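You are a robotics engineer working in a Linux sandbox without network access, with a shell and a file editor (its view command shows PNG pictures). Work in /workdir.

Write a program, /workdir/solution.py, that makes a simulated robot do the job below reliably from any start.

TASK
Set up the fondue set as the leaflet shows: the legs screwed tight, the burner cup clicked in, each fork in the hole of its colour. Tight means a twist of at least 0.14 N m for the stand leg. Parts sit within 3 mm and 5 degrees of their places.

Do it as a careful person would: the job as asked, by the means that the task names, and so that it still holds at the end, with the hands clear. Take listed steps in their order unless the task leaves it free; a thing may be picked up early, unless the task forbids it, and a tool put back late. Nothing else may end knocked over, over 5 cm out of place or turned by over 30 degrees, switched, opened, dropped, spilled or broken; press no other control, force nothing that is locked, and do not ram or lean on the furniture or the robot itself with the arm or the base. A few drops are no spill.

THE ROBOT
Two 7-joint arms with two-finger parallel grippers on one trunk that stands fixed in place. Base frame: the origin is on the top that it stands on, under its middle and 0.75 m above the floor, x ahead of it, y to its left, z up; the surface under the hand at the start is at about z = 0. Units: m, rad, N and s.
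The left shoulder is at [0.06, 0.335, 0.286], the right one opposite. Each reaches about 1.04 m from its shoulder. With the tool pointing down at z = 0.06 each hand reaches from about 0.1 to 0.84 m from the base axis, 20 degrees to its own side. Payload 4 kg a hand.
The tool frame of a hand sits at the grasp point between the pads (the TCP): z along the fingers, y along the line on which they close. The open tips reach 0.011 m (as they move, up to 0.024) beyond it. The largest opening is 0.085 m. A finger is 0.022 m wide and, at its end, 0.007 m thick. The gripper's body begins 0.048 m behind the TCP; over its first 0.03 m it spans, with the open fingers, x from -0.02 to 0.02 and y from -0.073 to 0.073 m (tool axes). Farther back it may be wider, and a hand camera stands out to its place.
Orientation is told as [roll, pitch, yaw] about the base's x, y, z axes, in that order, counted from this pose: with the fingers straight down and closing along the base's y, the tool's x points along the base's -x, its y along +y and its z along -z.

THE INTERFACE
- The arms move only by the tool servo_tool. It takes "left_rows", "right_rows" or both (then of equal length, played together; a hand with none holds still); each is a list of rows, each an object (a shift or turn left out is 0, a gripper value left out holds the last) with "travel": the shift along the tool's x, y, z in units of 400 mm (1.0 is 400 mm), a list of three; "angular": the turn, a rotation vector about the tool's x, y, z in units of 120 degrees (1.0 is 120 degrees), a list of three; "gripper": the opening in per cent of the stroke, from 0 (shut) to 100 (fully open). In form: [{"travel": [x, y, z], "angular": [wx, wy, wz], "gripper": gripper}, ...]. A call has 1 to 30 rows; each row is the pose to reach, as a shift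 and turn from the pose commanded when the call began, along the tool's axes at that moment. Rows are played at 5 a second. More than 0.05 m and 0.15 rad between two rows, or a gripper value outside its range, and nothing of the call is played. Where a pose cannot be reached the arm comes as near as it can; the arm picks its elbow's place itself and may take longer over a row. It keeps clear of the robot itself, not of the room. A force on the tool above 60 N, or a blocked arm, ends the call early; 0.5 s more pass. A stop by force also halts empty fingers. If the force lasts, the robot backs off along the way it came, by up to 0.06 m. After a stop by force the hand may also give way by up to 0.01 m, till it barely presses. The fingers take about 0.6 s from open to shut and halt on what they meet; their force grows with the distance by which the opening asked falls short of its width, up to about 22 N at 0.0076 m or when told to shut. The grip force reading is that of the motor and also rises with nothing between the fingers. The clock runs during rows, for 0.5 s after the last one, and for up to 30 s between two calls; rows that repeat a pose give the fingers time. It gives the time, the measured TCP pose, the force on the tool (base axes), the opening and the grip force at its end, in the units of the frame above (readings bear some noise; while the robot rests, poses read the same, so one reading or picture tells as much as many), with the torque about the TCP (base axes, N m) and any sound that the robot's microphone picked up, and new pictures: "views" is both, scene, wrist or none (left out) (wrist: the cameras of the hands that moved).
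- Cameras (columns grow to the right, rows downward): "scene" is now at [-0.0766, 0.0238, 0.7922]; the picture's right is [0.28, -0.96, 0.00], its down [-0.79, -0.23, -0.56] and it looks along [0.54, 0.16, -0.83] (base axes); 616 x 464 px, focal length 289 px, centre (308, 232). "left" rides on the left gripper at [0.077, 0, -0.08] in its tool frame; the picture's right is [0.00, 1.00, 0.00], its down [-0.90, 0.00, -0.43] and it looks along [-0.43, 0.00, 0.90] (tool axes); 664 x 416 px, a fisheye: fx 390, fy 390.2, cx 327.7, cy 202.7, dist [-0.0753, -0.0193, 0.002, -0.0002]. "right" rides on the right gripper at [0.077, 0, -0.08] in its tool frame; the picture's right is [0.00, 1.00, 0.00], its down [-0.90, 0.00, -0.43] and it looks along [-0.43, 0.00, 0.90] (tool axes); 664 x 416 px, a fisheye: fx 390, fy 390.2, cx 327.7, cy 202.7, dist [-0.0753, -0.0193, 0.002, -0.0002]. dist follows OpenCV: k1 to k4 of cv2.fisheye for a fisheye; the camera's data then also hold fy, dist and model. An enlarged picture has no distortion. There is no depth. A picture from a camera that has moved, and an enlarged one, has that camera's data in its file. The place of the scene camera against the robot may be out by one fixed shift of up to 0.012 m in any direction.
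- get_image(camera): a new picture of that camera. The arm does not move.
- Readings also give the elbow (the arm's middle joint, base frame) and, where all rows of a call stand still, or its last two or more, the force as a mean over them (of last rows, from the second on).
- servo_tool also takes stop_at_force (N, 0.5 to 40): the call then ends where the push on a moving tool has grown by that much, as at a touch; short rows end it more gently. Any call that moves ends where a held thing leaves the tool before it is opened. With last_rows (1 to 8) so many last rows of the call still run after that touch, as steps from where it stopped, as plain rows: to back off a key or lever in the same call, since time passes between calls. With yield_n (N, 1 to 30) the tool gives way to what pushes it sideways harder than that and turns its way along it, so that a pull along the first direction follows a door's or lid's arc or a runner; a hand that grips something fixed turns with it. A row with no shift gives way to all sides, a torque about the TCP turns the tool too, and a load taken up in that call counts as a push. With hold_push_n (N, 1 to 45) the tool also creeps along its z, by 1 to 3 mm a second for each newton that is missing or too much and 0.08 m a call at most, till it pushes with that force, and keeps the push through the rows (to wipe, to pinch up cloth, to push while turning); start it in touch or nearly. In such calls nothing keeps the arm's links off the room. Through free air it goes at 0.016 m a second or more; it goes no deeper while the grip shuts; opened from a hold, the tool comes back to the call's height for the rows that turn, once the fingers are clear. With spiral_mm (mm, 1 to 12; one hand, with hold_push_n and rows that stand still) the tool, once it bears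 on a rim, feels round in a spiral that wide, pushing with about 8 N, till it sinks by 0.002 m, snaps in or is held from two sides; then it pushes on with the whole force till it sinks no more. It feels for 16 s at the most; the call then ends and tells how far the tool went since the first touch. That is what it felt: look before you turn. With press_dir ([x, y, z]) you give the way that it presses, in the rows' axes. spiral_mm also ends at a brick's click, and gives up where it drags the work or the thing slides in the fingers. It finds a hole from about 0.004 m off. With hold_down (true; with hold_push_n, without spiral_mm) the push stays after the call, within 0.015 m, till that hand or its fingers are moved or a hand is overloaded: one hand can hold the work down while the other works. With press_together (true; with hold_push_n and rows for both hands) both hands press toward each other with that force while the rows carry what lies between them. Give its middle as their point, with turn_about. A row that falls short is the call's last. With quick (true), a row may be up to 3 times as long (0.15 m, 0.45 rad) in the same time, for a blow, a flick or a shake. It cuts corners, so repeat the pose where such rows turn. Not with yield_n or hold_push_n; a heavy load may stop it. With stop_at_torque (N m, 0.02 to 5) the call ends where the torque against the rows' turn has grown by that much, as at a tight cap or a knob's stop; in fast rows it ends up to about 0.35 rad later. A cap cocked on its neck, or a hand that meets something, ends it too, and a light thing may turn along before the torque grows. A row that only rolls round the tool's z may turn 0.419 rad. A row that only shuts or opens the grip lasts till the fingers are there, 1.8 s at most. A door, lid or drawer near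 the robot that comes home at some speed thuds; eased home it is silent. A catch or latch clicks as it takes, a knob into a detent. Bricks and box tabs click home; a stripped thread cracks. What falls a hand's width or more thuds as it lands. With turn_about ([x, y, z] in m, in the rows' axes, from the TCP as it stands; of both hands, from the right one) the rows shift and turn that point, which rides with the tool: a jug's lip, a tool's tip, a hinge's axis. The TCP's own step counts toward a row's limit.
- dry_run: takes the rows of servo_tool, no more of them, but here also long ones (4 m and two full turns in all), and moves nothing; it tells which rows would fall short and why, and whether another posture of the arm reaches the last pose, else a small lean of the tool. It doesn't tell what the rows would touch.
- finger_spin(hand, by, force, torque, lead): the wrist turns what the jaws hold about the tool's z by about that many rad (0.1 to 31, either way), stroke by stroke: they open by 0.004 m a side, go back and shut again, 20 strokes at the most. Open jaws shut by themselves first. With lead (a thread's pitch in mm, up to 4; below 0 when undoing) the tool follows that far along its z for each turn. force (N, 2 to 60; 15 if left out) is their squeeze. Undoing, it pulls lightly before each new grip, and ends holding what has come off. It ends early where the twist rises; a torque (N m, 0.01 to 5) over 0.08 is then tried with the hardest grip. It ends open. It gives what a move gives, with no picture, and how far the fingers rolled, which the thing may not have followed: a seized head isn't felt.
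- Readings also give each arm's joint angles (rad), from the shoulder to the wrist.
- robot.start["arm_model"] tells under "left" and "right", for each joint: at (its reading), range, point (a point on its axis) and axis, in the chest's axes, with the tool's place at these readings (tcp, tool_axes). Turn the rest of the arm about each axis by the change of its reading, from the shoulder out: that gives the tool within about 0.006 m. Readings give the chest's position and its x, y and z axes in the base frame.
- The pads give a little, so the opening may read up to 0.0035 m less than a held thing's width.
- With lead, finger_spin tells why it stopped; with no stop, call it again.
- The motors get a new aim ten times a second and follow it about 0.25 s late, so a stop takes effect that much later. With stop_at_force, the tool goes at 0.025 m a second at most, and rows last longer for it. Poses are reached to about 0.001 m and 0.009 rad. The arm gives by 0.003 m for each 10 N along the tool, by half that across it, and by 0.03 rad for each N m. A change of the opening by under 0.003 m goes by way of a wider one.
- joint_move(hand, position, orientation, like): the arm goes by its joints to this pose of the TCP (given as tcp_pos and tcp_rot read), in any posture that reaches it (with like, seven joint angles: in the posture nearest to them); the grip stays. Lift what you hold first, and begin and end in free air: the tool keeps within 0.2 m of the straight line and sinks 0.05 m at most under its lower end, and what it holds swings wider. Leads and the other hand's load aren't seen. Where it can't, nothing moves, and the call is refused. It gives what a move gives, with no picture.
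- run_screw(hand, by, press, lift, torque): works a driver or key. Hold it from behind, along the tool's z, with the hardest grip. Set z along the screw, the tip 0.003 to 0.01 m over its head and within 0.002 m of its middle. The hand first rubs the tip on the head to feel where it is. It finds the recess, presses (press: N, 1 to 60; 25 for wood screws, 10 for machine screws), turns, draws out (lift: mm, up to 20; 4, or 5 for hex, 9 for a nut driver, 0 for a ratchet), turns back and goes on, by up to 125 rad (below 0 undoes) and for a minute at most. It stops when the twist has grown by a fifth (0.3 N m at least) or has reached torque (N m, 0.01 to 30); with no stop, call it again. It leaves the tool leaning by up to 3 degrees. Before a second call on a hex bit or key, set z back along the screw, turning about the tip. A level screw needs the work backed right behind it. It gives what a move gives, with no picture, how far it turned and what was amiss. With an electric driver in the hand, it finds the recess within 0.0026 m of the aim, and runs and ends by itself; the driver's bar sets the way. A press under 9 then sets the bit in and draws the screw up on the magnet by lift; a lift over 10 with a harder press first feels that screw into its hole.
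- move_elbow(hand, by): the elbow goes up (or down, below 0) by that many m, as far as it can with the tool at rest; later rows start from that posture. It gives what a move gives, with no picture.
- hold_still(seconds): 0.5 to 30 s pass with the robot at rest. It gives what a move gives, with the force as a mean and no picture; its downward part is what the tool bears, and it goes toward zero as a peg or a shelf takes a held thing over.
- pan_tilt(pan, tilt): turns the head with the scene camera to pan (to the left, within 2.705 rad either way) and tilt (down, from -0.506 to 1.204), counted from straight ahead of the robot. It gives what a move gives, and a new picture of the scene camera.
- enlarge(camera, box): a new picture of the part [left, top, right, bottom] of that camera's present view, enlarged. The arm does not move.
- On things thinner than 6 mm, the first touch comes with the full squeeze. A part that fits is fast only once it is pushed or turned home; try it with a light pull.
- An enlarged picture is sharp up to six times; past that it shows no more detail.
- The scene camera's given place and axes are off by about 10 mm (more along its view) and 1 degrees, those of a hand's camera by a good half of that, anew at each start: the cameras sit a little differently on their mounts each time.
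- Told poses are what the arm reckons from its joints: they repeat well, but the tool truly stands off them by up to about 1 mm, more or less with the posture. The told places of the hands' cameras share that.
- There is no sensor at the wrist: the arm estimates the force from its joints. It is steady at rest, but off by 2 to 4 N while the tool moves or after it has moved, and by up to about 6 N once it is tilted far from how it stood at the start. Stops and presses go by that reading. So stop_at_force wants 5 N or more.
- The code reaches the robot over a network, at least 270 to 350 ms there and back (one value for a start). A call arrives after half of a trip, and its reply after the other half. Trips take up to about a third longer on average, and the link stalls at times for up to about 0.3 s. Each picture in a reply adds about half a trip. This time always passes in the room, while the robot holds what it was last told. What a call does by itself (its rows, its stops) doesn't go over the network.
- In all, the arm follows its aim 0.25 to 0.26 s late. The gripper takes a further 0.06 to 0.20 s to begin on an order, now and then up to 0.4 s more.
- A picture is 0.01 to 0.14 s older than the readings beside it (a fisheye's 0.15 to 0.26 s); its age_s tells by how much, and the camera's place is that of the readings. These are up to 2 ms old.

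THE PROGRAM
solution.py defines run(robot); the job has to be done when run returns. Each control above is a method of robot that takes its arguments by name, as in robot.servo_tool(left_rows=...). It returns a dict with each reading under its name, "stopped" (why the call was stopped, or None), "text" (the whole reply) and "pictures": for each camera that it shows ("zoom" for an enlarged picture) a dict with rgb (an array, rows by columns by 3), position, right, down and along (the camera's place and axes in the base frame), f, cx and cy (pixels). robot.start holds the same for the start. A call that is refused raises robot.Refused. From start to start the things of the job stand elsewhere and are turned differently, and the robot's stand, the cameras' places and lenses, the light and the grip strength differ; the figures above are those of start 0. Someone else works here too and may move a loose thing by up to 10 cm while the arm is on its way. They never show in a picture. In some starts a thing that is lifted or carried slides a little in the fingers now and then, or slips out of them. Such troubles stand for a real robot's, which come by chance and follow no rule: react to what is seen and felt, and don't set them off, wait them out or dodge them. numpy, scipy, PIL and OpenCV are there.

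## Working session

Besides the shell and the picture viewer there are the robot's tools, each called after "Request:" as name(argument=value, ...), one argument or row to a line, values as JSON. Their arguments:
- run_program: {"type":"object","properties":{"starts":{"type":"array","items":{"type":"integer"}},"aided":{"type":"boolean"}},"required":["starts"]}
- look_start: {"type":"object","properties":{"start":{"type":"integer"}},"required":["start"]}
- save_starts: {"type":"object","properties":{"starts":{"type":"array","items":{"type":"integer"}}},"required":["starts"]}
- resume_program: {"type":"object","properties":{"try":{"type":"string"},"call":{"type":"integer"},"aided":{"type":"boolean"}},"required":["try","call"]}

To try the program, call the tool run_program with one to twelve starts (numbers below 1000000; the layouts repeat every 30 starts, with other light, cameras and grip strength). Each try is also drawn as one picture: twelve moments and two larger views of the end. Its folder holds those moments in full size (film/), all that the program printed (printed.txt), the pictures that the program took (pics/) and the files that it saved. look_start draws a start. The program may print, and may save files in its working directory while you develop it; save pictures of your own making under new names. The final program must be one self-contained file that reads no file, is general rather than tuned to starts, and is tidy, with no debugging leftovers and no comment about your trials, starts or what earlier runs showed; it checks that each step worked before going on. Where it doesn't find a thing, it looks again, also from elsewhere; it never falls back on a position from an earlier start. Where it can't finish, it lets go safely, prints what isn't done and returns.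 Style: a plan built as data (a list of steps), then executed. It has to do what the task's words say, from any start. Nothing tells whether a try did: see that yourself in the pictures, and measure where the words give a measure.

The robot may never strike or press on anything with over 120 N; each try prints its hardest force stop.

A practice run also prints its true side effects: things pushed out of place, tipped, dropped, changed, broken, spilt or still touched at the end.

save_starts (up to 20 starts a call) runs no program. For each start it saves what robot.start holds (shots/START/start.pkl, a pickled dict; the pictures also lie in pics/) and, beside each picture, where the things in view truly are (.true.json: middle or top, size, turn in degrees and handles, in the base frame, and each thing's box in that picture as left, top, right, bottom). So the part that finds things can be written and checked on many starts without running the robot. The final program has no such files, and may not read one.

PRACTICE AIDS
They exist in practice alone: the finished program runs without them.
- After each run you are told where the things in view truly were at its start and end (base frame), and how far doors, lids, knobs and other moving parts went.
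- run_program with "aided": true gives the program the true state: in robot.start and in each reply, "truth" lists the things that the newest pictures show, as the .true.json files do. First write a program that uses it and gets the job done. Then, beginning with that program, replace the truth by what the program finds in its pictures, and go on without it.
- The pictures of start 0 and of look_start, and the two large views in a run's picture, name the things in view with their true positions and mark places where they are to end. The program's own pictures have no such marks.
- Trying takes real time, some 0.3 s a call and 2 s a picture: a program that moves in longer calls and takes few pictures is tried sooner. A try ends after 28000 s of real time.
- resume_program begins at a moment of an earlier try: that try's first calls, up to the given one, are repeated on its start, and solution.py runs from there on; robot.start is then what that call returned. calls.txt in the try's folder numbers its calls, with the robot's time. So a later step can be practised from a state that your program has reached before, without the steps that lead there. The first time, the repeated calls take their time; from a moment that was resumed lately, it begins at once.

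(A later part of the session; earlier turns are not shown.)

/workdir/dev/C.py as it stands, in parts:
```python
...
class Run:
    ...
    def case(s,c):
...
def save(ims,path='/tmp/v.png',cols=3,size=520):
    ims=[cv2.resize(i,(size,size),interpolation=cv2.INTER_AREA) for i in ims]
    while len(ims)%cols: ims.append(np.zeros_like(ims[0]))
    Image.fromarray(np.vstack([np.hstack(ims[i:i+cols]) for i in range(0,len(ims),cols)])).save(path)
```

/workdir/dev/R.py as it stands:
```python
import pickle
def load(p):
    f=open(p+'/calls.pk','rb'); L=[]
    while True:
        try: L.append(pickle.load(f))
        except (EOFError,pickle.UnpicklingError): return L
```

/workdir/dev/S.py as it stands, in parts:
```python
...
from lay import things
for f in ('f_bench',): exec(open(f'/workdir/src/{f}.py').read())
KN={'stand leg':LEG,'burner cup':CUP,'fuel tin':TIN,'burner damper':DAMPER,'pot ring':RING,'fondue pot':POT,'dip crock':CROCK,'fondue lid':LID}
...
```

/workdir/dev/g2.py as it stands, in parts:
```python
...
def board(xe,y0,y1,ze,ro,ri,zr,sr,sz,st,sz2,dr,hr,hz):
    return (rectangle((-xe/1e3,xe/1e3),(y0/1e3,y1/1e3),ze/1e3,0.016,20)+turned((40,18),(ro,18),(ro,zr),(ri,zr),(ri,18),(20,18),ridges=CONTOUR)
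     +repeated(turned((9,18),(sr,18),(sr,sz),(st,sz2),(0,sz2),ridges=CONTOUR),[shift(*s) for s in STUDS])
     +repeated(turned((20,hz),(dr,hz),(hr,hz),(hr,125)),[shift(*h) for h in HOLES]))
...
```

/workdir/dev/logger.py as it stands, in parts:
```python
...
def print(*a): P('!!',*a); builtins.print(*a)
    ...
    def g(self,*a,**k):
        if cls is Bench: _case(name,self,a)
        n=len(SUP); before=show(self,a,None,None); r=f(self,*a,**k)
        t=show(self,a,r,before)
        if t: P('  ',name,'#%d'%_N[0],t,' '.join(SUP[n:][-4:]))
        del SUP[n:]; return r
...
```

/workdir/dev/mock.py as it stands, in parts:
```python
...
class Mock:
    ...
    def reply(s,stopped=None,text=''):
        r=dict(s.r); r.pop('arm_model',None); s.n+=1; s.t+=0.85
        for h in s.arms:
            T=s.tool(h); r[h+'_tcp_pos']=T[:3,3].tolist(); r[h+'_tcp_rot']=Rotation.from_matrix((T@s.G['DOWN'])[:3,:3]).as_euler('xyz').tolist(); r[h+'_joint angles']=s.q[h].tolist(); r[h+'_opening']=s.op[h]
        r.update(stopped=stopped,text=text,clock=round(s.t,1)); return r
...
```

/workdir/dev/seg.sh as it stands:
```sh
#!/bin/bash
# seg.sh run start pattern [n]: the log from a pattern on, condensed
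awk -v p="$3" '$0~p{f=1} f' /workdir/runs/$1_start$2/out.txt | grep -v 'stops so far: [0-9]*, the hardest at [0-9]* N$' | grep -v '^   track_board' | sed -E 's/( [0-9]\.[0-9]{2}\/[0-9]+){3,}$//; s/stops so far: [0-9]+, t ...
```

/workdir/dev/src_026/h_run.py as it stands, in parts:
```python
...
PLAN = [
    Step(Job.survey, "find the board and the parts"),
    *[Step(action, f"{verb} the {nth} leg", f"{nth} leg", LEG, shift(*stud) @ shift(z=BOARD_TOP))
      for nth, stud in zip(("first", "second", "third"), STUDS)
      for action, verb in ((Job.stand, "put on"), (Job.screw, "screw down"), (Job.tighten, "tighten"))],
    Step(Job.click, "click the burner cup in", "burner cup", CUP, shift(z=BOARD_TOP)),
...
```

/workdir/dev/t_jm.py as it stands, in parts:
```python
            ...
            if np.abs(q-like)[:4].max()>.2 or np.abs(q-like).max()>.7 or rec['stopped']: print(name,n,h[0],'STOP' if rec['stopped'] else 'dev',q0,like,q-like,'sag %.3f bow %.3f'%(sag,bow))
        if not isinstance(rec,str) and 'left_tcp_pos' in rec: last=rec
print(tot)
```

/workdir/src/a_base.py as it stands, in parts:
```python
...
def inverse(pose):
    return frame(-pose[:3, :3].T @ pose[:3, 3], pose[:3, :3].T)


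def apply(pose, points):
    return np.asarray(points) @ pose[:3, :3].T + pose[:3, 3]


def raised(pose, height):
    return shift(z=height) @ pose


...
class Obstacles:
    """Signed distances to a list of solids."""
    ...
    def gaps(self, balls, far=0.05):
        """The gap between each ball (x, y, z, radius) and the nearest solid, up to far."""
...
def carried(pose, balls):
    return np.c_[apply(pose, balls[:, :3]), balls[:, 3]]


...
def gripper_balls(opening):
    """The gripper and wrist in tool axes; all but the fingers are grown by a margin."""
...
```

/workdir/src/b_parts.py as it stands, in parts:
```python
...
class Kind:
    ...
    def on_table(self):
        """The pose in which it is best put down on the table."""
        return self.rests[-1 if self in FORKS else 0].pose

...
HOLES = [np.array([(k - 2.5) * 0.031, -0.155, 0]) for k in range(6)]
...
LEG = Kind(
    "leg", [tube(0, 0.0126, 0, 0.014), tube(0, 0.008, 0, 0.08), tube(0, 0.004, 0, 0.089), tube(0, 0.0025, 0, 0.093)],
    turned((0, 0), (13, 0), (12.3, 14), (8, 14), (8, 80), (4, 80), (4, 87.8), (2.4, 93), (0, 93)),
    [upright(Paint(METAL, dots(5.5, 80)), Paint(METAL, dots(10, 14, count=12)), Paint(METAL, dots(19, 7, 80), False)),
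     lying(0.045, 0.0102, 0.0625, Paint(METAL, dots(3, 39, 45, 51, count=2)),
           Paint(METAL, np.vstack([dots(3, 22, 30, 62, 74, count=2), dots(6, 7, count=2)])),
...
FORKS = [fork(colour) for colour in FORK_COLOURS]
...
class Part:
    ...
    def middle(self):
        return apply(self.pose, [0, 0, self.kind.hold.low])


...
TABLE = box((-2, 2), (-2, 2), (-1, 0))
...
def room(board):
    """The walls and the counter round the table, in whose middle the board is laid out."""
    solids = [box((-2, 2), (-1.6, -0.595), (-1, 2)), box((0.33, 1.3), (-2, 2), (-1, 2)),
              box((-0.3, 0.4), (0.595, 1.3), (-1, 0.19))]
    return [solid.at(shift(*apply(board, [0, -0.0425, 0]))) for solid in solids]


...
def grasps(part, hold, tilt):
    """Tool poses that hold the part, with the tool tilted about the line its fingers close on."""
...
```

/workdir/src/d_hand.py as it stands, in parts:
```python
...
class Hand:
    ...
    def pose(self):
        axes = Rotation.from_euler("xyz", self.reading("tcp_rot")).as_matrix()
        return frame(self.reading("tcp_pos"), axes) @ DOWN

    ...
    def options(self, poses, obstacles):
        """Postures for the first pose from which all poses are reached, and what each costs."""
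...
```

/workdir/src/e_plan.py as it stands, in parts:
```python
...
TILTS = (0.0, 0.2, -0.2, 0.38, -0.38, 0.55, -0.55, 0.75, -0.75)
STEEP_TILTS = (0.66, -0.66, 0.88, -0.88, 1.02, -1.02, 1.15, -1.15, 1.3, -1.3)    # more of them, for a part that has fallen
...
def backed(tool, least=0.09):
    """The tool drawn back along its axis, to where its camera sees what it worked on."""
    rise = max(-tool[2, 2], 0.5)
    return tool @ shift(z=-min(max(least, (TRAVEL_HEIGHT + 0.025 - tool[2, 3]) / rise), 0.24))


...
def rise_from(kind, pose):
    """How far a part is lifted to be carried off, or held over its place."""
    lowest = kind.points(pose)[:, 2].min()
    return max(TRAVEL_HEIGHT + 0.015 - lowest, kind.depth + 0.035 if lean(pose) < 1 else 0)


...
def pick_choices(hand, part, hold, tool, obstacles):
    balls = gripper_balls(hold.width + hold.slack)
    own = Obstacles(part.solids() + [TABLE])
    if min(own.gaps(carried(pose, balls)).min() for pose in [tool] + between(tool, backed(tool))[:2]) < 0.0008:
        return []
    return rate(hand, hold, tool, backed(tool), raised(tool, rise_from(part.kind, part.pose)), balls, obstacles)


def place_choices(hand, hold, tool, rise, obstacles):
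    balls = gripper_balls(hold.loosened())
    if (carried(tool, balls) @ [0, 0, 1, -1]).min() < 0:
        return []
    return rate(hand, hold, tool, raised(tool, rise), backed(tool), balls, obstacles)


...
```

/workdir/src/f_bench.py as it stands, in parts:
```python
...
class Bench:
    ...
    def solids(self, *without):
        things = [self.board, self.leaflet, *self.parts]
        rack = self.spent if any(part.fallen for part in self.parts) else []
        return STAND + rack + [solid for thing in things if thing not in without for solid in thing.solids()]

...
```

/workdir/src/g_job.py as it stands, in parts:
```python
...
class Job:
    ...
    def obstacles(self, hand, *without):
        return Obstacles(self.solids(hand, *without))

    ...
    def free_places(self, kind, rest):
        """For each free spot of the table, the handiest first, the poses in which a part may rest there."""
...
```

```bash
cd /workdir/dev; cat t4.py; cat mock.py; cat t3.py; cat mk.sh build.sh ed.py
```

```text
# kinematic test of picking fallen parts. usage: t4.py tag seed count names(comma)|all
import sys; args=sys.argv[:]; sys.argv=[args[0],args[1]]
exec(open('/workdir/dev/t3.py').read())
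LEANS={'burner cup':(90,180),'fuel tin':(90,180),'damper':(149,180),'pot ring':(180,),'crock':(70,),'pot':(86,),'first leg':(93.6,),'third leg':(93.6,),'red fork':(90,),'purple fork':(90,),'lid':(147,)}
TIP={CUP:(70,108),TIN:(50,130),DAMPER:(76,76),RING:(80,80),CROCK:(55,100),POT:(55,100),LID:(70,70)}
SIDE={CUP:90,TIN:90,CROCK:70,POT:86}
EV=[]; FLOOR=[None]
def locate(self,pics,part,near): part.pose=FLOOR[0]; part.sure=1
Bench.locate=locate
_s0=Bench.search
Bench.search=lambda self,pic,parts: _s0(self,pic,parts) if FLOOR[0] is None else None
_lg=Job.let_go
def lg(self):
    load=self.load; pose=load.hand.pose@load.held; k=load.part.kind; a=np.degrees(lean(pose)); EV.append('down %.0f (tool %.2f)'%(a,np.pi-lean(load.hand.pose)))
    b=90 if k not in TIP else 0 if a<TIP[k][0] else SIDE.get(k,180) if a<TIP[k][1] else 180
    ax=unit(np.cross(Z,pose[:3,2])+1e-9*X); mid=k.points(pose).mean(0)*[1,1,0]
    FLOOR[0]=shift(*mid)@k.laid(turn(ax,np.radians(b-a))@pose)
    return _lg(self)
Job.let_go=lg
_pk=Job.take
def pk(self,part,goals):
    h=_pk(self,part,goals); EV.append('take(%s %s tilt %.2f slant %.2f)'%(h.name[0],[id(x) for x in [part.kind.hold,*part.kind.spares]].index(id(self.load.hold)),np.pi-lean(h.pose),np.arccos(-self.load.held[2,2]))); return h
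Job.take=pk
rng=np.random.default_rng(int(args[2]))
for _ in range(int(args[3])):
  for name,leans in LEANS.items():
    if args[4]!='all' and name not in args[4].split(','): continue
    for ln in leans:
        s=int(rng.integers(30)); T=things(s); start=pickle.load(open(f'/workdir/shots/{s}/start.pkl','rb')); m=M(globals(),start); FLOOR[0]=None; EV.clear()
        job=Job(m,PLAN); job.do(PLAN[0]); b=job.bench; step=[st for st in PLAN if st.part==name][0]; part=job.parts[name]; k=part.kind
        for st in PLAN[1:PLAN.index(step)]:
            p=job.parts[st.part]; p.pose=b.board.pose@job.place(st); p.fitted=True
        if k is LEG:
            for p in b.parts:
                if p.kind is LEG and p is not part and not p.fitted: p.pose=shift(.3,5)
        old=part.pose[:3,3]*[1,1,0]; there=(b.board.pose@job.place(step))[:3,3]*[1,1,0]; ob=Obstacles(b.solids(part)+b.room)
        for tries in range(999):
            at=old+rng.uniform(0,1)*(there-old)+rng.normal(0,.04,3)*[1,1,0]
            if (np.abs(apply(inverse(b.board.pose),at)[:2]-[0,-.0425])<[.108,.142]).all(): at[2]=BOARD_TOP
            pose=shift(*at)@k.laid(turn(Z,rng.uniform(0,6.3))@turn(X,np.radians(ln))@turn(Z,rng.uniform(0,6.3) if k is not POT else rng.uniform(0,3.1)))
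            if ob.gaps(carried(pose,k.balls())).min()>0.0005: break
        FLOOR[0]=pose; part.pose=pose; part.lose(True); t0=time.process_time(); tt=m.t
        _p=builtins.print; said=[]; print=lambda *a:said.append(a[0].split(':')[1][:45])
        if len(args)>5 and args[5] not in f'{s} {name} {ln}': continue
        try: job.do(step); res='OK'
        except Hopeless as e: res='FAIL '+str(e)
        _p(s,name,ln,np.round(apply(inverse(b.board.pose),at)*1e3),res,'|',' '.join(EV),said[:2],'t %.0f cpu %.0f'%(m.t-tt,time.process_time()-t0),flush=True)
import pickle,numpy as np,copy
from scipy.spatial.transform import Rotation
class Mock:
    class Refused(Exception): pass
    def __init__(s,G,start,truth=()):
        s.G=G; s.start=start; s.r={k:v for k,v in start.items()}; s.truth=list(truth); s.t=0; s.n=0
        s.arms={h:G['Arm'](start['arm_model'][h],np.array([0,0,.2858])) for h in ('left','right')}
        s.q={h:np.array(start[h+'_joint angles']) for h in s.arms}; s.op={h:start[h+'_opening'] for h in s.arms}
    def tool(s,h): return s.arms[h].forward(s.q[h][None])[2][0]
    def reply(s,stopped=None,text=''):
        r=dict(s.r); r.pop('arm_model',None); s.n+=1; s.t+=0.85
        for h in s.arms:
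            T=s.tool(h); r[h+'_tcp_pos']=T[:3,3].tolist(); r[h+'_tcp_rot']=Rotation.from_matrix((T@s.G['DOWN'])[:3,:3]).as_euler('xyz').tolist(); r[h+'_joint angles']=s.q[h].tolist(); r[h+'_opening']=s.op[h]
        r.update(stopped=stopped,text=text,clock=round(s.t,1)); return r
    def servo_tool(s,left_rows=None,right_rows=None,**k):
        text=''
        for h,rows in (('left',left_rows),('right',right_rows)):
            if not rows: continue
            assert len(rows)<=30; T=s.tool(h); last=np.zeros(6)
            for row in rows:
                v=np.r_[np.array(row.get('travel',[0,0,0]))*.4,np.array(row.get('angular',[0,0,0]))*2.0944]
                assert np.linalg.norm((v-last)[:3])<=0.05 and np.linalg.norm((v-last)[3:])<=0.42
                s.t+=max(0.2,np.linalg.norm((v-last)[:3])/0.025 if 'stop_at_force' in k else 0); last=v
                q=s.arms[h].settle(s.q[h],T@s.G['twist'](v))
                if s.arms[h].slack(q).min()<0: text='out of reach'; break
                s.q[h]=q
                if 'gripper' in row: s.op[h]=row['gripper']*.00085; s.t+=0.5
        return s.reply(text=text)
    def joint_move(s,hand,position,orientation,like):
        T=s.G['frame'](position,Rotation.from_euler('xyz',orientation).as_matrix())@s.G['DOWN']
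        q=s.arms[hand].settle(np.array(like),T); s.t+=0.8+np.abs(q-s.q[hand]).max()/0.33; s.q[hand]=q; return s.reply()
    def pic(s,cam):
        p=dict(rgb=np.zeros((8,8,3),np.uint8),position=np.array([0,0,.8]),right=np.array([0,-1.,0]),down=np.array([-1.,0,0]),along=np.array([0,0,-1.]),f=300,cx=300,cy=200)
        s.t+=2.5; return dict(stopped=None,text='',pictures={cam:p},truth=s.truth)
    def get_image(s,camera): return s.pic(camera)
    def enlarge(s,camera,box): return s.pic('zoom')
    def pan_tilt(s,pan,tilt): r=s.reply(); r.update(s.pic('scene')); return r
    def finger_spin(s,**k): s.t+=120; return s.reply('the twist at the wrist rose to the torque asked for')
# kinematic run with vision stubbed by truth
import os,sys,time,pickle; os.environ['OUTTXT']='/tmp/out%s.txt'%sys.argv[1]; os.environ['CALLS']='/tmp/calls.pk'; os.environ['CASES']='/tmp/cases.pk'
sys.path.insert(0,'/workdir/dev'); from mock import Mock; from lay import things
exec(open('/workdir/solution.py').read())
KN={'stand leg':LEG,'burner cup':CUP,'fuel tin':TIN,'burner damper':DAMPER,'pot ring':RING,'fondue pot':POT,'dip crock':CROCK,'fondue lid':LID}
src=open('/workdir/dev/S.py').read(); exec(src[src.index('def truth_pose'):src.index('STARTS')])
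class M(Mock):
    def finger_spin(s,**k): s.t+=120; r=s.reply('rose to the torque',''); r['fingers rolled']=25; return r
    def servo_tool(s,**k):
        job=JOB[0]; h='left' if 'left_rows' in k else 'right'; rows=k[h+'_rows']
        if k.get('stop_at_force')==TOUCH:
            n=len(rows); step=np.linalg.norm(rows[0]['travel'])*.4; k[h+'_rows']=rows[:n-round(.006/step)]
        r=Mock.servo_tool(s,**k); r['heard']='snap'
        if rows[-1].get('gripper')==0: s.op[h]=r[h+'_opening']=CUR[0].width
        r[h+'_grasp_force']=30; r[h+'_elbow']=[0,0,0]
        if 'stop_at_torque' in k: r['stopped']='torque'
        return r
CUR=[None]; _r=Job.reach
def reach(self,part,choose): r=_r(self,part,choose); CUR[0]=r[1]; return r
Job.reach=reach
_np=Job.nip
Job.nip=lambda *a:_np(*a) or True
def fb(self,pic):
    t=[t for t in T if t['name']=='fondue base'][0]; self.board.pose=shift(t['centre'][0],t['centre'][1]+.0425); self.room=room(self.board.pose); self.leaflet.pose=self.board.pose@shift(.13,-.03); return True
def search(self,pic,parts):
    L=[truth_pose(t) for t in T if t['name'] in KN or 'fondue fork' in t['name']]
    for p in self.parts:
        m=[x for x in L if x[0] is p.kind]
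        if p.pose is None:
            if m: p.pose=m[0][1]; p.sure=1
            else: p.pose=shift(.3,5+len(p.name)); p.sure=1; P('missing',p.name)
        if m: L[:]=[x for x in L if x is not m[0]]
def sits(self,pics,part,place,leeway): part.fitted=True; part.pose=part.kind.turned_like(self.board.pose@place,part.pose); return True
def rh(s,p): s.holes=dict(zip(FORKS,HOLES)); return True
Bench.read_holes=rh
Bench.calibrate=lambda s,p:True; Bench.search=search; Bench.review=lambda *a:None; Bench.pinpoint=lambda *a:True
Bench.in_hand=lambda s,p,part,held:held; Bench.track_board=lambda s,p:s.board.pose; Bench.sits=sits
for s in map(int,sys.argv[2:]):
    T=things(s); start=pickle.load(open(f'/workdir/shots/{s}/start.pkl','rb')); m=M(globals(),start); t0=time.process_time(); P('#### start',s)
    builtins.print('start',s,len(T),end=': '); run(m); builtins.print('   t %.0f calls %d cpu %.0f'%(m.t,m.n,time.process_time()-t0),flush=True)
#!/bin/bash
/workdir/dev/build.sh a_base a2_outline b_parts c_vision d_hand e_plan f_bench g_job "$@" h_run
#!/bin/bash
# usage: build.sh src-parts... (names in src or dev)
cd /workdir; : > solution.py
for f in "$@"; do if [ -f src/$f.py ]; then cat src/$f.py; else cat dev/$f.py; fi >> solution.py; done
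python3 -m py_compile solution.py
def sub(f,a,b,n=1):
    f='/workdir/src/'+f; s=open(f).read(); assert s.count(a)>=1,(f,a)
    if n==1: assert s.count(a)==1,(f,a,s.count(a))
    open(f,'w').write(s.replace(a,b))
def cut(f,a,b,new):
    "replace from the start of a up to (not including) b"
    f='/workdir/src/'+f; s=open(f).read(); assert s.count(a)==1,(f,a,s.count(a)); i=s.index(a); j=s.index(b,i+1) if b else len(s)
    open(f,'w').write(s[:i]+new+s[j:])
A,O,B,C,D,E,F,G,H='a_base.py a2_outline.py b_parts.py c_vision.py d_hand.py e_plan.py f_bench.py g_job.py h_run.py'.split()
```

```bash
cd /workdir/dev; cat > J.py <<'E'
# a Job in the state of a logged moment, on the kinematic mock
from C import *
for f in ('d_hand','e_plan','g_job','h_run'): exec(open(f'/workdir/src/{f}.py').read())
from mock import Mock
np.set_printoptions(precision=1,suppress=True,linewidth=200)
def job_at(r,n,after=True):
    r=Run(r) if isinstance(r,str) else r
    m=Mock(globals(),r.start); job=Job(m,PLAN); k=n
    while isinstance(r.calls[k][3],str) or 'left_tcp_pos' not in r.calls[k][3]: k-=1
    for h in m.q: m.q[h]=np.array(r.calls[k][3][h+'_joint angles']); m.op[h]=r.calls[k][3][h+'_opening']
    job.link.readings=m.reply()
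    c=[c for c in r.cases if c[1]>n][0] if after else [c for c in r.cases if c[1]<=n][-1]
    b=job.bench; b.board.pose=c[2][0][1]; b.leaflet.pose=c[2][1][1]; b.room=room(b.board.pose); b.holes=dict(zip(FORKS,HOLES))
    for nm,*rest in c[2][2:]: p=job.parts[nm]; p.pose,p.sure,p.lost_at,p.fitted,p.fallen=rest
    return job
def why(job,part,goals,holds=None):
    for hand in job.hands:
        ob=job.obstacles(hand,part); k=part.kind; out={}
        for hi,hold in enumerate([k.hold,*k.spares]):
            for tilt in sorted(TILTS+STEEP_TILTS):
                for tool in grasps(part,hold,tilt):
                    sl=np.arccos(np.clip(-tool[:3,2]@part.pose[:3,2],-1,1)); balls=gripper_balls(hold.width+hold.slack)
                    own=Obstacles(part.solids()+[TABLE]).gaps(carried(tool,balls)).min()
                    st='own' if own<.0008 else 'obst' if ob.gaps(carried(tool,balls)).min()<.001 else 'arm' if not len(hand.options([tool,backed(tool),raised(tool,.13)],ob)[1]) else 'way' if not pick_choices(hand,part,hold,tool,ob) else 'place' if goals and not any(place_choices(hand,hold,g@inverse(part.pose)@tool,rise_from(k,g),ob) for g in goals) else 'OK'
                    out.setdefault((round(sl,1)),{}).setdefault(st,0); out[round(sl,1)][st]+=1
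        print(hand.name,' '.join('%s:%s'%(s,','.join('%s%d'%kv for kv in v.items())) for s,v in sorted(out.items()) if s<1.75))
E
cat > _a.py <<'E'
from J import *
r=Run('028_start13')
for n in (213,253,289):
    job=job_at(r,n); p=job.parts['third leg']; print(n,p.pose[:3,3]*1e3,np.round(p.pose[:3,2],2),p.fallen,'board',job.bench.board.pose[:3,3]*1e3)
    why(job,p,sum(job.free_places(LEG,LEG.on_table())[:24:4],[]))
E
python3 _a.py
```

```text
213 [ 151.2 -202.5   12.5] [-0.3 -0.9 -0.1] True board [397.   38.8   0. ]
left 0.3:own56 0.5:own56 0.6:own52,obst4 0.8:own52,obst4 0.9:obst8,own48 1.0:obst8,own48 1.1:obst8,own48 1.3:obst8,own48 1.4:obst8,own48 1.6:obst7,own48,arm1
right 0.3:own56 0.5:own56 0.6:own52,obst4 0.8:own52,obst4 0.9:obst8,own48 1.0:obst8,own48 1.1:obst8,own48 1.3:obst8,own48 1.4:obst8,own48 1.6:obst7,own48,arm1
253 [367.3 406.9  12.6] [-0.   1.  -0.1] True board [397.   38.8   0. ]
left 0.3:own56 0.5:own56 0.6:own52,obst4 0.8:own52,obst4 0.9:obst8,own48 1.0:obst8,own48 1.1:obst8,own48 1.3:obst4,own48,way3,place1 1.4:way2,own48,place5,obst1 1.6:place8,own48
right 0.3:own56 0.5:own56 0.6:own52,obst4 0.8:own52,obst4 0.9:obst8,own48 1.0:obst8,own48 1.1:obst8,own48 1.3:obst4,own48,arm4 1.4:arm7,own48,obst1 1.6:arm8,own48
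289 [367.1 472.5  14.2] [-0.   1.  -0.1] True board [397.   38.8   0. ]
left 0.3:own56 0.5:own56 0.6:own52,obst4 0.8:own52,obst4 0.9:obst8,own48 1.0:obst8,own48 1.1:obst8,own48 1.3:obst8,own48 1.4:obst8,own48 1.6:obst13,own40,place3
right 0.3:own56 0.5:own56 0.6:own52,obst4 0.8:own52,obst4 0.9:obst8,own48 1.0:obst8,own48 1.1:obst8,own48 1.3:obst8,own48 1.4:obst8,own48 1.6:obst13,own40,arm3
```

```bash
cd /workdir; dev/seg.sh 028 5 'INJECT burner cup' 400 | grep -v 'REFUSED\|way_out\|  search\|stops so far: [0-9]*$' | awk '/^== put the fuel/{exit} 1' | cut -c1-150 | head -56
```

```text
  INJECT burner cup way #328 at [-145.1    0.1  169.9] lean 51
!! SB: the burner cup has slipped from the fingers.
   locate #342 burner cup search 0.64 -> 0.97 err [-0.2 -0.8 -0.3] lean 177.4/180 at [-256.9  -64.8   16.7]
   choose_carry #342 NONE
   choose_carry #342 right cost 13.0 tilt 0.75 at [139.2 -74.4  23.7]
   review #345 0.66 err [-1.4 -0.5 -0.3] lean 177.4/180  0.66/58
   pinpoint #347 True [ 0.0 -0.8  0.6 -0.7 -0.3 -0.1] err [-1.9 -1.0 -0.9] lean 178.1/180 0.78/64
   take #353 hold 0 opening 55.5 slant 2.44 
   choose_spot #357 lean 71 tool 1.20 at [ 156.0 -130.2   33.7] 
   in_hand #361 [-0.6  1.3 -1.7 -1.1  0.1  0.1] err [-0.3  0.1 -0.0] lean 69.6/69 0.76/46 0.85/46
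 # 363 servo_tool 1099.0 stopped in row 20 (right hand): force
   lower #363 short 2.7 F [ 0.7 -1.3  1.2] 
   locate #376 burner cup search 0.85 -> 0.89 err [-0.8 -0.9  1.1] lean 174.7/0 at [-258.3 -128.3   18.1]
   choose_carry #376 NONE
   choose_carry #376 right cost 13.1 tilt 0.75 at [ 138.1 -138.4   25.1]
   review #382 0.65 err [-1.1  0.7  1.1] lean 174.7/0  0.65/63
   pinpoint #384 True [-1.1 -0.1  0.0  0.2  0.6 -0.1] err [-0.5  1.6  1.1] lean 174.9/0 0.59/66
   take #390 hold 0 opening 56.4 slant 2.37 
   choose_spot #394 lean 67 tool 1.20 at [ 154.6 -130.0   35.4] 
   in_hand #398 [ 1.1  0.5  0.8  4.0 -0.8  0.0] err [-0.0  0.0  0.6] lean 67.1/112 0.83/46 0.63/46
 # 400 servo_tool 1218.5 stopped in row 20 (right hand): force
   lower #400 short 3.9 F [ 0.9 -2.4  3.2] 
   locate #413 burner cup search 0.84 -> 0.89 err [-0.3 -2.1  2.0] lean 170.4/0 at [-178.3 -121.4   18.9]
   choose_carry #413 NONE
   choose_carry #413 right cost 14.0 tilt 0.75 at [ 217.4 -130.1   25.8]
   review #419 0.45 err [-0.8 -2.0  2.0] lean 170.4/0  0.45/58
   pinpoint #421 False [0.0 0.0 0.0 0.0 0.0 0.0] err [-0.8 -2.0  2.0] lean 170.4/0 0.32/62
   choose_carry #422 right cost 13.2 tilt 0.75 at [ 216.8 -130.1   25.8]
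   review #425 0.47 err [-0.6 -2.1  2.0] lean 170.4/0  0.47/58
   pinpoint #427 True [ 0.4 -0.8 -0.8 -0.0  0.2 -0.1] err [-0.4 -1.0  2.6] lean 170.4/0 0.46/61
   take #433 hold 0 opening 55.5 slant 2.56 
   choose_spot #437 lean 78 tool 1.20 at [ 159.1 -129.7   33.9] 
   in_hand #441 [ 0.2 -0.9 -0.8  2.8 -0.1 -0.2] err [-3.1 -0.5 -0.3] lean 75.4/112 0.70/46 0.41/46
 # 443 servo_tool 1345.5 stopped in row 20 (right hand): force
   lower #443 short 2.8 F [-0.6 -1.6  3.9] 
!! SB: the burner cup is still awkward to take.
   locate #458 burner cup search 0.84 -> 0.92 err [-0.6 -0.3  0.8] lean 178.9/0 at [-164.7 -125.4   17.8]
   choose_carry #458 NONE
   choose_carry #458 right cost 13.7 tilt 0.75 at [ 229.3 -135.5   24.8]
   review #464 0.82 err [-0.9  0.3  0.8] lean 178.9/0  0.82/62
   pinpoint #466 True [ 0.3 -0.0  0.5 -0.5 -0.5 -0.0] err [-0.7  0.3  0.3] lean 179.5/0 0.79/66
   take #472 hold 0 opening 55.2 slant 2.38 
   choose_spot #476 lean 68 tool 1.20 at [ 155.8 -130.5   33.2] 
   in_hand #480 [ 0.6  0.9  0.2 -0.4 -0.1  0.0] err [ 0.1  0.3 -0.4] lean 68.1/112 0.78/46 0.74/46
 # 482 servo_tool 1470.9 stopped in row 20 (right hand): force
   lower #482 short 4.5 F [ 1.2 -1.5  1.8] 
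!! SB: joint_move was refused: it found no way there; nothing moved.
 # 492 servo_tool 1488.1 the right forearm leant on something, up to 25 N
 # 494 joint_move 1491.3 the right forearm leant on something, up to 35 N | hardest press of base, trunk or arm so far: 33 N
 # 496 joint_move 1493.5 hardest press of base, trunk or arm so far: 33 N
!! SB: joint_move was refused: it found no way there; nothing moved.
 # 499 joint_move 1497.5 hardest press of base, trunk or arm so far: 33 N
 # 500 joint_move 1500.5 hardest press of base, trunk or arm so far: 33 N
 # 501 joint_move 1503.7 hardest press of base, trunk or arm so far: 33 N
 # 503 joint_move 1506.9 hardest press of base, trunk or arm so far: 33 N
 # 505 joint_move 1514.7 hardest press of base, trunk or arm so far: 33 N
```

```bash
cd /workdir; dev/seg.sh 028 22 'INJECT burner cup' 400 | grep -v 'REFUSED\|way_out\|  search\|stops so far: [0-9]*$' | awk '/^== put the fuel/{exit} 1' | cut -c1-150 | head -50
```

```text
  INJECT burner cup way #326 at [-245.7 -287.2  189.5] lean 80
 # 327 servo_tool 968.0 heard: thud
!! SB: the burner cup has slipped from the fingers.
   locate #337 burner cup search 0.89 -> 0.93 err [-0.3  1.7  0.8] lean 175.1/0 at [-293.3 -284.8   17.7]
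   choose_carry #337 NONE
   choose_carry #337 right cost 12.9 tilt 0.75 at [  99.2 -142.2   24.7]
   review #343 0.68 err [-0.1  2.6  0.8] lean 175.1/0 
   pinpoint #345 True [ 0.2 -0.9  0.4  0.5  0.1 -0.1] err [-0.2  1.6  0.3] lean 175.6/0 0.54/67
   take #351 hold 0 opening 55.2 slant 2.34 
   choose_spot #355 lean 65 tool 1.20 at [130.4 572.7  34.4] 
 # 357 joint_move 1063.9 heard: thud | stopped (right hand): the held thing left the tool
!! SB: the right arm was stopped: stopped (right hand): the held thing left the tool; the commanded pose is now the measured one.
   locate #368 burner cup search 0.92 -> 0.93 err [-0.1  2.3  2.3] lean 1.1/0 at [-268.3 -221.7    9.3]
   choose_carry #368 left cost 2.0 tilt 0.02 at [124.8 -78.4   2.3]
   review #371 0.87 err [-0.5  0.8  2.3] lean 1.1/0 
   pinpoint #373 True [-0.8 -0.3 -2.7  0.3  0.7  0.0] err [ 0.2  0.8 -0.4] lean 0.4/0 0.91/111
   take #379 hold 0 opening 56.0 slant 0.01 
 # 382 servo_tool 1132.9 stopped in row 22 (left hand): the held thing left the tool
!! SB: the burner cup has slipped from the fingers.
   locate #395 burner cup search 0.89 -> 0.95 err [-0.4  1.3  2.5] lean 175.8/0 at [-263.6 -242.0   19.5]
   choose_carry #395 NONE
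   choose_carry #395 right cost 13.2 tilt 0.75 at [129.7 -99.6  26.5]
   review #398 0.69 err [ 6.2 -2.4  2.5] lean 175.8/0 [burner cup MOVED [ 6.5 -3.7  0.0]]
   pinpoint #400 True [ 2.4  2.0  0.6 -0.2 -0.4  0.1] err [ 3.7 -0.7  2.0] lean 175.5/0 0.52/65
   take #406 hold 0 opening 55.7 slant 2.42 
   choose_spot #410 lean 70 tool 1.20 at [129.5 574.7  33.7] 
   in_hand #415 [ 0.3  0.4 -0.9  1.3  1.6  0.0] err [ 1.5 -4.1  1.9] lean 70.7/111 0.74/47 0.60/47
 # 417 servo_tool 1243.7 stopped in row 21 (right hand): force
   lower #417 short 6.6 F [ 1.1  0.9 -2.7] 
   locate #429 burner cup search 0.91 -> 0.97 err [-0.2 -1.9  2.1] lean 175.9/0 at [-301.5  488.2   19.1]
   choose_carry #429 NONE
   choose_carry #429 left cost 13.5 tilt 0.75 at [ 95.1 631.6  26.1]
   review #432 0.67 err [-0.2 -0.9  2.1] lean 175.9/0  0.67/58
   pinpoint #434 True [ 0.6  1.0  1.7  0.0 -0.4  0.1] err [ 1.1 -1.2  0.5] lean 176.0/0 0.58/64
   take #440 hold 0 opening 55.7 slant 2.44 
   choose_spot #444 lean 71 tool 1.20 at [ 317.7 -370.2   34.5] 
   in_hand #452 [ 1.4 -0.1 -0.5  2.1 -0.7 -0.0] err [-0.3  1.5 -1.5] lean 69.2/112 0.76/45 0.82/44
 # 454 servo_tool 1361.8 stopped in row 21 (left hand): force
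   lower #454 short 3.0 F [ 2.7 -1.5  3.9] 
   locate #465 burner cup search 0.90 -> 0.92 err [ 0.1  0.3 -1.2] lean 176.2/0 at [ -51.7 -581.8   15.8]
   choose_carry #465 NONE
   choose_carry #465 right cost 13.1 tilt 0.75 at [ 339.5 -440.2   22.8]
   review #469 0.72 err [-0.3  0.2 -1.2] lean 176.2/0  0.72/64
   pinpoint #471 True [ 1.2  2.0 -0.9  0.3  0.2 -0.1] err [ 0.1  2.4 -0.2] lean 176.5/0 0.53/66
   take #477 hold 0 opening 56.0 slant 2.34 
   choose_spot #481 lean 65 tool 1.20 at [129.8 573.3  33.8] 
   in_hand #487 [-1.2 -0.7 -0.8  2.9 -0.1 -0.0] err [-1.0 -0.3  0.4] lean 67.8/112 0.79/48 0.73/48
 # 489 servo_tool 1468.7 stopped in row 21 (right hand): force
   lower #489 short 6.1 F [-2.4 -0.2 -1.8] 
!! SB: the burner cup is still awkward to take.
```

```bash
cd /workdir; dev/seg.sh 028 27 '== put the pot ring' 400 | grep -v 'REFUSED\|way_out\|  search\|stops so far: [0-9]*$' | awk '/^== put the red/{exit} 1' | cut -c1-150 | head -60
```

```text
== put the pot ring on the legs #456 t 1249.5
   choose_carry #456 right cost 1.1 tilt 0.00 at [317.1 224.3   0.0]
   review #461 0.91 err [ 0.1 -0.2  0.0] lean 0.0/0 yaw 93.6/4.0  0.91/228
   pinpoint #463 True [ 0.1  0.2  0.0  0.0  0.0 -0.0] err [-0.1 -0.1  0.0] lean 0.0/0 yaw 93.5/4.0 0.90/202
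  INJECT pot ring way #473 at [-28.4 167.6 189.6] lean 80
   in_hand #483 None 
!! SB: the pot ring is not seen in the fingers as it was taken.
   choose_spot #485 lean 0 tool 0.01 at [197.9  32.6  26.1] 
   in_hand #488 [-0.9 -1.0 -0.4 -1.8  6.7  1.1] err [-1.8 -0.7  0.3] lean 7.0/7 yaw 121.0/25.0 0.54/158 0.52/161
   choose_spot #488 lean 0 tool 0.12 at [179.9  43.2  26.3] 
   in_hand #491 [ 0.0 -0.0  0.0 -0.3  0.2 -0.2] err [-1.2 -1.7  0.2] lean 0.3/0 yaw 149.7/54.0 0.53/160 0.49/163
 # 493 servo_tool 1317.9 stopped in row 20 (right hand): force
   lower #493 short 4.0 F [ 2.0  0.8 -0.3] 
   choose_carry #495 right cost 0.8 tilt 0.00 at [165.0   0.2   0.0]
   review #498 0.60 err [-1.6 -1.7  0.0] lean 0.0/0 yaw 149.3/54.0  0.60/228
   pinpoint #500 True [ 0.2 -0.6  0.0 -0.0 -0.0  0.1] err [-1.5 -1.0  0.0] lean 0.0/0 yaw 149.4/54.0 0.48/199
   in_hand #511 [-0.6 -0.8  0.0 -0.2 -0.1  1.6] err [-1.2 -0.6  0.1] lean 0.3/0 yaw 121.5/25.0 0.52/162 0.55/162
   in_hand #514 [ 0.0 -0.0 -0.0 -0.1 -0.1  0.1] err [-2.4 -1.4 -0.3] lean 0.2/0 yaw 120.2/24.0 0.51/161 0.53/161
 # 518 servo_tool 1352.8 stopped in row 8 (right hand): force
   lower #518 short 13.8 F [ 1.3 -0.1 -1.4] 
   in_hand #522 [ 0.2 -0.2  0.4 -0.2  0.0 -0.0] err [-1.8 -0.5  1.1] lean 0.5/0 yaw 120.3/24.0 0.53/160 0.53/160
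 # 526 servo_tool 1361.8 stopped in row 8 (right hand): force
   lower #526 short 14.1 F [ 1.0  0.6 -0.3] 
 # 527 servo_tool 1370.3 the right tool went since the first touch: [0.0008, -0.0034, -0.0134] | stopped in row 5 (right hand): it sank and bears agai
 # 528 servo_tool 1371.9 stopped in row 4 (right hand): force
   lower #528 short 0.4 F [ 2.0  0.2 -1.2] 
   sits #532 True [-0.0 -0.2  0.8  0.4  0.1 -0.3] err [-3.2 -0.7  0.9] lean 0.4/0 yaw 119.8/18.0 0.57/204 0.58/204
== put the pot on the ring #532 t 1375.7
   choose_carry #532 left cost 1.2 tilt 0.08 at [516.0 337.9   0.0]
   review #536 1.00 err [-0.5  0.5 -0.5] lean 0.0/0 yaw 107.2/107.0  1.00/157 1.00/157
   pinpoint #538 True [-0.5 -0.4  0.0  0.0  0.0  0.1] err [ 0.0  0.1 -0.5] lean 0.0/0 yaw 107.3/107.0 0.90/148
   in_hand #549 [-1.2 -1.1 -1.6 -0.6  1.0 -0.2] err [-1.0  0.3  0.5] lean 1.0/1 yaw 109.9/110.0
   in_hand #552 [-0.1 -0.0  0.0 -0.0  0.1  0.0] err [-0.7  0.1 -0.0] lean 0.3/0 yaw 110.0/110.0
 # 556 servo_tool 1414.3 stopped in row 12 (left hand): force
   lower #556 short -0.1 F [-0.5  0.5 -3.7] 
   sits #560 True [ 0.0 -0.0  0.0 -0.0 -0.0  0.0] err [-0.0  0.5 -0.7] lean 0.1/0 yaw 110.1/110.0
== put the crock into the pot #560 t 1418.0
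   choose_carry #560 left cost 2.2 tilt 0.00 at [304.4 461.0   0.0]
   review #563 0.94 err [-0.3  0.5  0.0] lean 0.0/0  0.94/174
   pinpoint #565 True [ 0.2 -0.2  0.0  0.0  0.0 -0.0] err [-0.2  0.3  0.0] lean 0.0/0 0.72/151
   in_hand #576 [ 0.0 -0.3 -0.5  0.1 -0.0  0.0] err [-0.1 -0.5 -0.6] lean 0.1/0 0.93/137 0.91/137
   in_hand #579 [ 0.1 -0.0  0.0  0.0 -0.1 -0.1] err [ 0.6 -0.1 -0.0] lean 0.1/0 0.93/137 0.88/137
 # 583 servo_tool 1455.9 stopped in row 17 (left hand): force
   lower #583 short -0.1 F [-1.5 -0.8 -1.8] 
   sits #587 True [ 0.6 -0.8  0.3 -0.1 -0.2 -0.3] err [0.2 0.4 0.2] lean 0.2/0 0.90/172 0.92/172
== put the lid on #587 t 1459.8
   choose_carry #587 right cost 1.2 tilt 0.00 at [ 441.3 -472.4    0.0]
   review #591 1.00 err [ 0.3 -0.4 -1.0] lean 0.0/0 
   pinpoint #593 True [-0.8  0.6  0.0  0.0  0.0 -0.0] err [-0.5  0.2 -1.0] lean 0.0/0 0.88/68
   grip #599 0.0000 -> 0.0235 32.6 N
  INJECT lid way #602 at [  22.7 -238.8  189.7] lean 23
 # 603 servo_tool 1488.3 heard: thud
!! SB: the lid has slipped from the fingers.
   locate #613 lid search 0.00 -> 0.00 None at None
   locate #619 lid search 0.00 -> 0.00 None at None
   locate #627 lid search 0.00 -> 0.62 err [ 4.3 -0.6 17.1] lean 142.8/148 at [   8.3 -132.5   56.1]
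   choose_carry #627 NONE
!! SB: no way was found to take hold of the lid.
   choose_carry #630 NONE
!! SB: no way was found to take hold of the lid.
```

```bash
cd /workdir; f(){ dev/seg.sh 028 $1 "$2" 400 | grep -v 'REFUSED\|way_out\|  search\|stops so far: [0-9]*$' | cut -c1-150 | head -$3; echo; }; f 3 'INJECT red' 24; f 0 'INJECT purple' 6; f 16 'INJECT yellow' 6; f 13 '== put the yellow' 5; f 13 'INJECT blue' 5; f 8 'INJECT pot' 22
```

```text
  INJECT purple fork over #751 at [  72.8 -184.7  300.0] lean 1
!! SB: the purple fork has slipped from the fingers.
   locate #764 purple fork search 0.00 -> 0.76 err [-0.9 -4.2  5.0] lean 85.6/90 at [116.0  10.6  13.3]
   choose_carry #764 NONE
!! SB: no way was found to take hold of the purple fork.
   choose_carry #767 NONE

  INJECT yellow fork lift #652 at [  77.6 -218.3  135.0] lean 92
!! SB: the yellow fork has slipped from the fingers.
   locate #664 yellow fork search 0.84 -> 0.97 err [ 1.0 -0.6 -0.7] lean 90.7/90 at [  60.1 -196.5    5.0]
   choose_carry #664 NONE
!! SB: no way was found to take hold of the yellow fork.
   choose_carry #666 NONE

== put the yellow fork into its hole #1099 t 3086.0
   choose_carry #1099 NONE
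!! SB: no way was found to take hold of the yellow fork.
   choose_carry #1099 NONE
!! SB: no way was found to take hold of the yellow fork.

  INJECT blue fork way #1167 at [   1.7 -237.3  149.5] lean 91
 # 1168 servo_tool 3220.1 heard: thud
!! SB: the blue fork has slipped from the fingers.
   locate #1179 blue fork search 0.96 -> 0.87 err [1.4 0.1 0.8] lean 88.9/87 at [ -23.8 -253.5   25.4]
   choose_carry #1179 NONE

  INJECT pot ring way #487 at [-47.1  99.8 169.8] lean 6
 # 488 servo_tool 1375.8 heard: thud
!! SB: the pot ring has slipped from the fingers.
   locate #499 pot ring search 0.00 -> 0.87 err [-0.1 -0.5 -1.3] lean 9.3/9 yaw -120.3/-90.0 at [-73.1 134.9  12.6]
   choose_carry #499 left cost 1.3 tilt 0.11 at [322.6 274.1  10.6]
   review #502 0.87 err [-0.2 -0.8 -1.3] lean 9.3/9 yaw -119.9/-90.0  0.87/221
   pinpoint #504 True [-0.1 -0.2  1.9 -0.6 -0.3 -0.2] err [-0.3 -0.5  0.3] lean 9.3/9 yaw -120.1/-90.0 0.92/200
   take #510 hold 0 opening 6.8 slant 0.12 
   in_hand #517 [-1.2 -0.2  0.3 -0.3  0.0 -0.8] err [ 0.2 -0.3  0.4] lean 0.2/0 yaw 119.1/149.0 0.87/151 0.90/159
   in_hand #520 [-0.1 -0.0  0.0 -0.0  0.0 -0.0] err [-0.1  0.2  0.6] lean 0.2/0 yaw 119.1/149.0 0.88/152 0.89/159
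 # 524 servo_tool 1453.2 stopped in row 15 (left hand): force
   lower #524 short 0.4 F [ 0.5 -1.0 -2.4] 
   sits #528 True [ 0.1 -0.2  0.3 -0.0 -0.3  0.3] err [0.0 0.1 0.8] lean 0.3/0 yaw 119.9/150.0 0.90/203 0.94/203
== put the pot on the ring #528 t 1456.9
   choose_carry #528 left cost 1.2 tilt 0.08 at [472.6 394.0   0.0]
   review #531 0.99 err [ 0.1  0.3 -0.5] lean 0.0/0 yaw 80.2/80.0  0.99/149 0.99/149
   pinpoint #533 True [ 0.1  0.0  0.0  0.0  0.0 -0.1] err [ 0.2  0.4 -0.5] lean 0.0/0 yaw 80.1/80.0 0.99/144
  INJECT pot way #543 at [ 56.2 117.8 209.8] lean 45
!! SB: the pot has slipped from the fingers.
   locate #555 pot search 0.00 -> 0.00 None at None
   locate #562 pot search 0.00 -> 0.00 None at None
   locate #572 pot search 0.00 -> 0.00 None at None
```

```bash
cd /workdir; f(){ dev/seg.sh 028 $1 "$2" 400 | grep -v 'REFUSED\|way_out\|  search\|stops so far: [0-9]*$' | cut -c1-150 | head -$3; echo; }; f 3 '== put the red' 22; grep -n 'INJECT\|HOPELESS' runs/028_start13/out.txt runs/028_start7/out.txt| cut -d: -f3 | cut -c1-120; ls runs/028_start13/film
```

```text
== put the red fork into its hole #623 t 1570.0
   choose_carry #623 right cost 4.1 tilt 0.25 at [ 359.3 -504.1   22.0]
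   review #626 0.97 err [-0.4  0.4 -0.0] lean 90.0/90 
   pinpoint #628 True [ 0.0 -0.3  0.4 -0.3 -0.0  0.0] err [-0.1  0.4  0.2] lean 89.7/90 0.88/96
 # 630 servo_tool 1585.3 stopped in row 5 (right hand): force
!! SB: the fingers met something on their way to the red fork.
   choose_carry #631 right cost 4.6 tilt 0.42 at [ 359.4 -504.3   21.7]
   review #634 0.94 err [-0.3  0.7 -0.0] lean 90.0/90 
   pinpoint #636 True [ 0.3 -0.9 -0.2 -0.3 -0.0 -0.0] err [-0.5  0.9 -0.5] lean 89.7/90 0.92/95
 # 638 servo_tool 1600.8 stopped in row 5 (right hand): force
!! SB: the fingers met something on their way to the red fork.
   choose_carry #641 right cost 3.5 tilt 0.20 at [ 359.0 -503.6   21.1]
   review #644 0.97 err [-0.2  0.0 -0.5] lean 89.7/90 
   pinpoint #646 True [-0.2  0.3  0.6 -0.2  0.1  0.0] err [0.3 0.0 0.1] lean 89.5/90 0.92/95
 # 648 servo_tool 1624.2 stopped in row 6 (right hand): force
!! SB: the fingers met something on their way to the red fork.
   choose_carry #651 right cost 3.9 tilt 0.25 at [ 359.8 -505.0   21.3]
   review #654 0.95 err [-0.0  0.4  0.1] lean 89.5/90 [purple fork MOVED [-0.4 10.2  0.0]]
   choose_carry #654 right cost 4.6 tilt 0.42 at [ 359.5 -504.8   21.3]
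   review #657 0.97 err [-0.1  0.0  0.1] lean 89.5/90 
   pinpoint #659 True [-0.3 -0.6  0.3 -0.2  0.1 -0.0] err [ 0.2 -0.1 -0.2] lean 89.3/90 0.86/95
   in_hand #673 [-0.3 -0.5 -1.1  0.2 -0.0  0.0] err [-0.1  0.3 -1.0] lean 0.2/1 0.77/83 0.79/84

  INJECT first leg way #46 at [-211.5 -231.5  189.5] lean 80
!! HOPELESS put on the third leg it failed too often
!! HOPELESS put the yellow fork into its hole it failed too often
  INJECT blue fork way #1167 at [   1.7 -237.3  149.5] lean 91
!! HOPELESS put the blue fork into its hole it failed too often
!! HOPELESS put the white fork into its hole it failed too often
  INJECT purple fork lift #1219 at [  -7.4 -350.9  135.4] lean 87
  INJECT second leg way #117 at [ 17.8  44.2 189.9] lean 17
!! HOPELESS tighten the second leg it failed too often
  INJECT yellow fork over #235 at [ -21.4 -155.6  295.2] lean 1
!! HOPELESS put the yellow fork into its hole the board was not found again
  INJECT green fork over #321 at [  10.1 -166.5  295.3] lean 0
!! HOPELESS put the green fork into its hole the board was not found again
!! HOPELESS put the blue fork into its hole the board was not found again
!! HOPELESS put the white fork into its hole the board was not found again
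00_0s.png
01_56s.png
02_125s.png
03_213s.png
04_456s.png
05_789s.png
06_1214s.png
07_1501s.png
08_1847s.png
09_2284s.png
10_2963s.png
11_3577s.png
```

```bash
cd /workdir/dev; cat > _a.py <<'E'
from J import *
r=Run('028_start3')
for n in range(628,632): 
    rec=r.calls[n][3]
    if 'right_tcp_pos' in rec: print(n,r.calls[n][1],np.array(rec['right_tcp_pos'])*1e3,rec['right_wrist_force'],np.array(rec['right_elbow'])*1e3,rec['right_opening'],rec['stopped'],len(r.calls[n][2].get('right_rows',[])))
job=job_at(r,628); print('board',job.bench.board.pose[:3,3]*1e3)
ims=[]
b,a,t=r.get('pinpoint',628); ims.append(a[0].rgb); b,a,t=r.get('review',626); ims.append(a[0].rgb)
for nm,part in (('028_start13','blue'),('028_start0','purple'),('028_start16','yellow'),('028_start0','lid'),('028_start2','lid'),('028_start27','lid')):
    r=Run(nm); c=r.all('locate',part)[-1]; b,a,t=r.case(c); ims.append(a[0][0].rgb)
r=Run('028_start8'); c=r.all('locate','pot')[1]; b,a,t=r.case(c); ims.append(a[0][0].rgb)
save(ims,cols=3,size=480)
r=Run('028_start13'); job=job_at(r,1099); p=job.parts['yellow fork']; print(p.pose[:3,3]*1e3,p.fallen,apply(inverse(job.bench.board.pose),p.middle())*1e3,[ (q.name,q.fallen) for q in job.bench.parts if q.fallen]); why(job,p,[])
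E
python3 _a.py
```

```text
629 servo_tool [ 496.9 -509.4   62.2] [1.2, -2.1, -0.7] [ 340.  -465.1  570.3] 0.0196 None 1
630 servo_tool [ 493.6 -506.1   47.5] [0.3, -1.4, 0.7] [ 343.  -465.1  565.8] 0.0196 stopped in row 5 (right hand): the force on the tool changed by as much as was asked; the commanded pose now lies on the row's line, as far along as the tool got 5
631 servo_tool [ 514.4 -521.7  150.5] [0.8, -1.4, -1.1] [ 316.1 -456.   595. ] 0.0196 None 22
board [ 394.8 -160.9    0. ]
[ 257.7 -180.3   22. ] False [ -19.9 -232.8   22. ] []
left 0.3:own154 0.4:own140,obst14 0.6:own133,obst21 0.7:own112,obst42 0.8:own112,obst42 0.9:own120,obst32,arm2 1.0:obst42,arm2,own110 1.2:obst52,way2,own98,arm2 1.4:obst66,way4,own82,arm2 1.6:obst72,own82
right 0.3:own154 0.4:own140,obst14 0.6:own133,obst21 0.7:own112,obst42 0.8:own112,obst42 0.9:own120,obst32,arm2 1.0:obst42,way2,own110 1.2:obst52,way2,own98,OK2 1.4:obst66,way4,own82,OK2 1.6:obst72,own82
```

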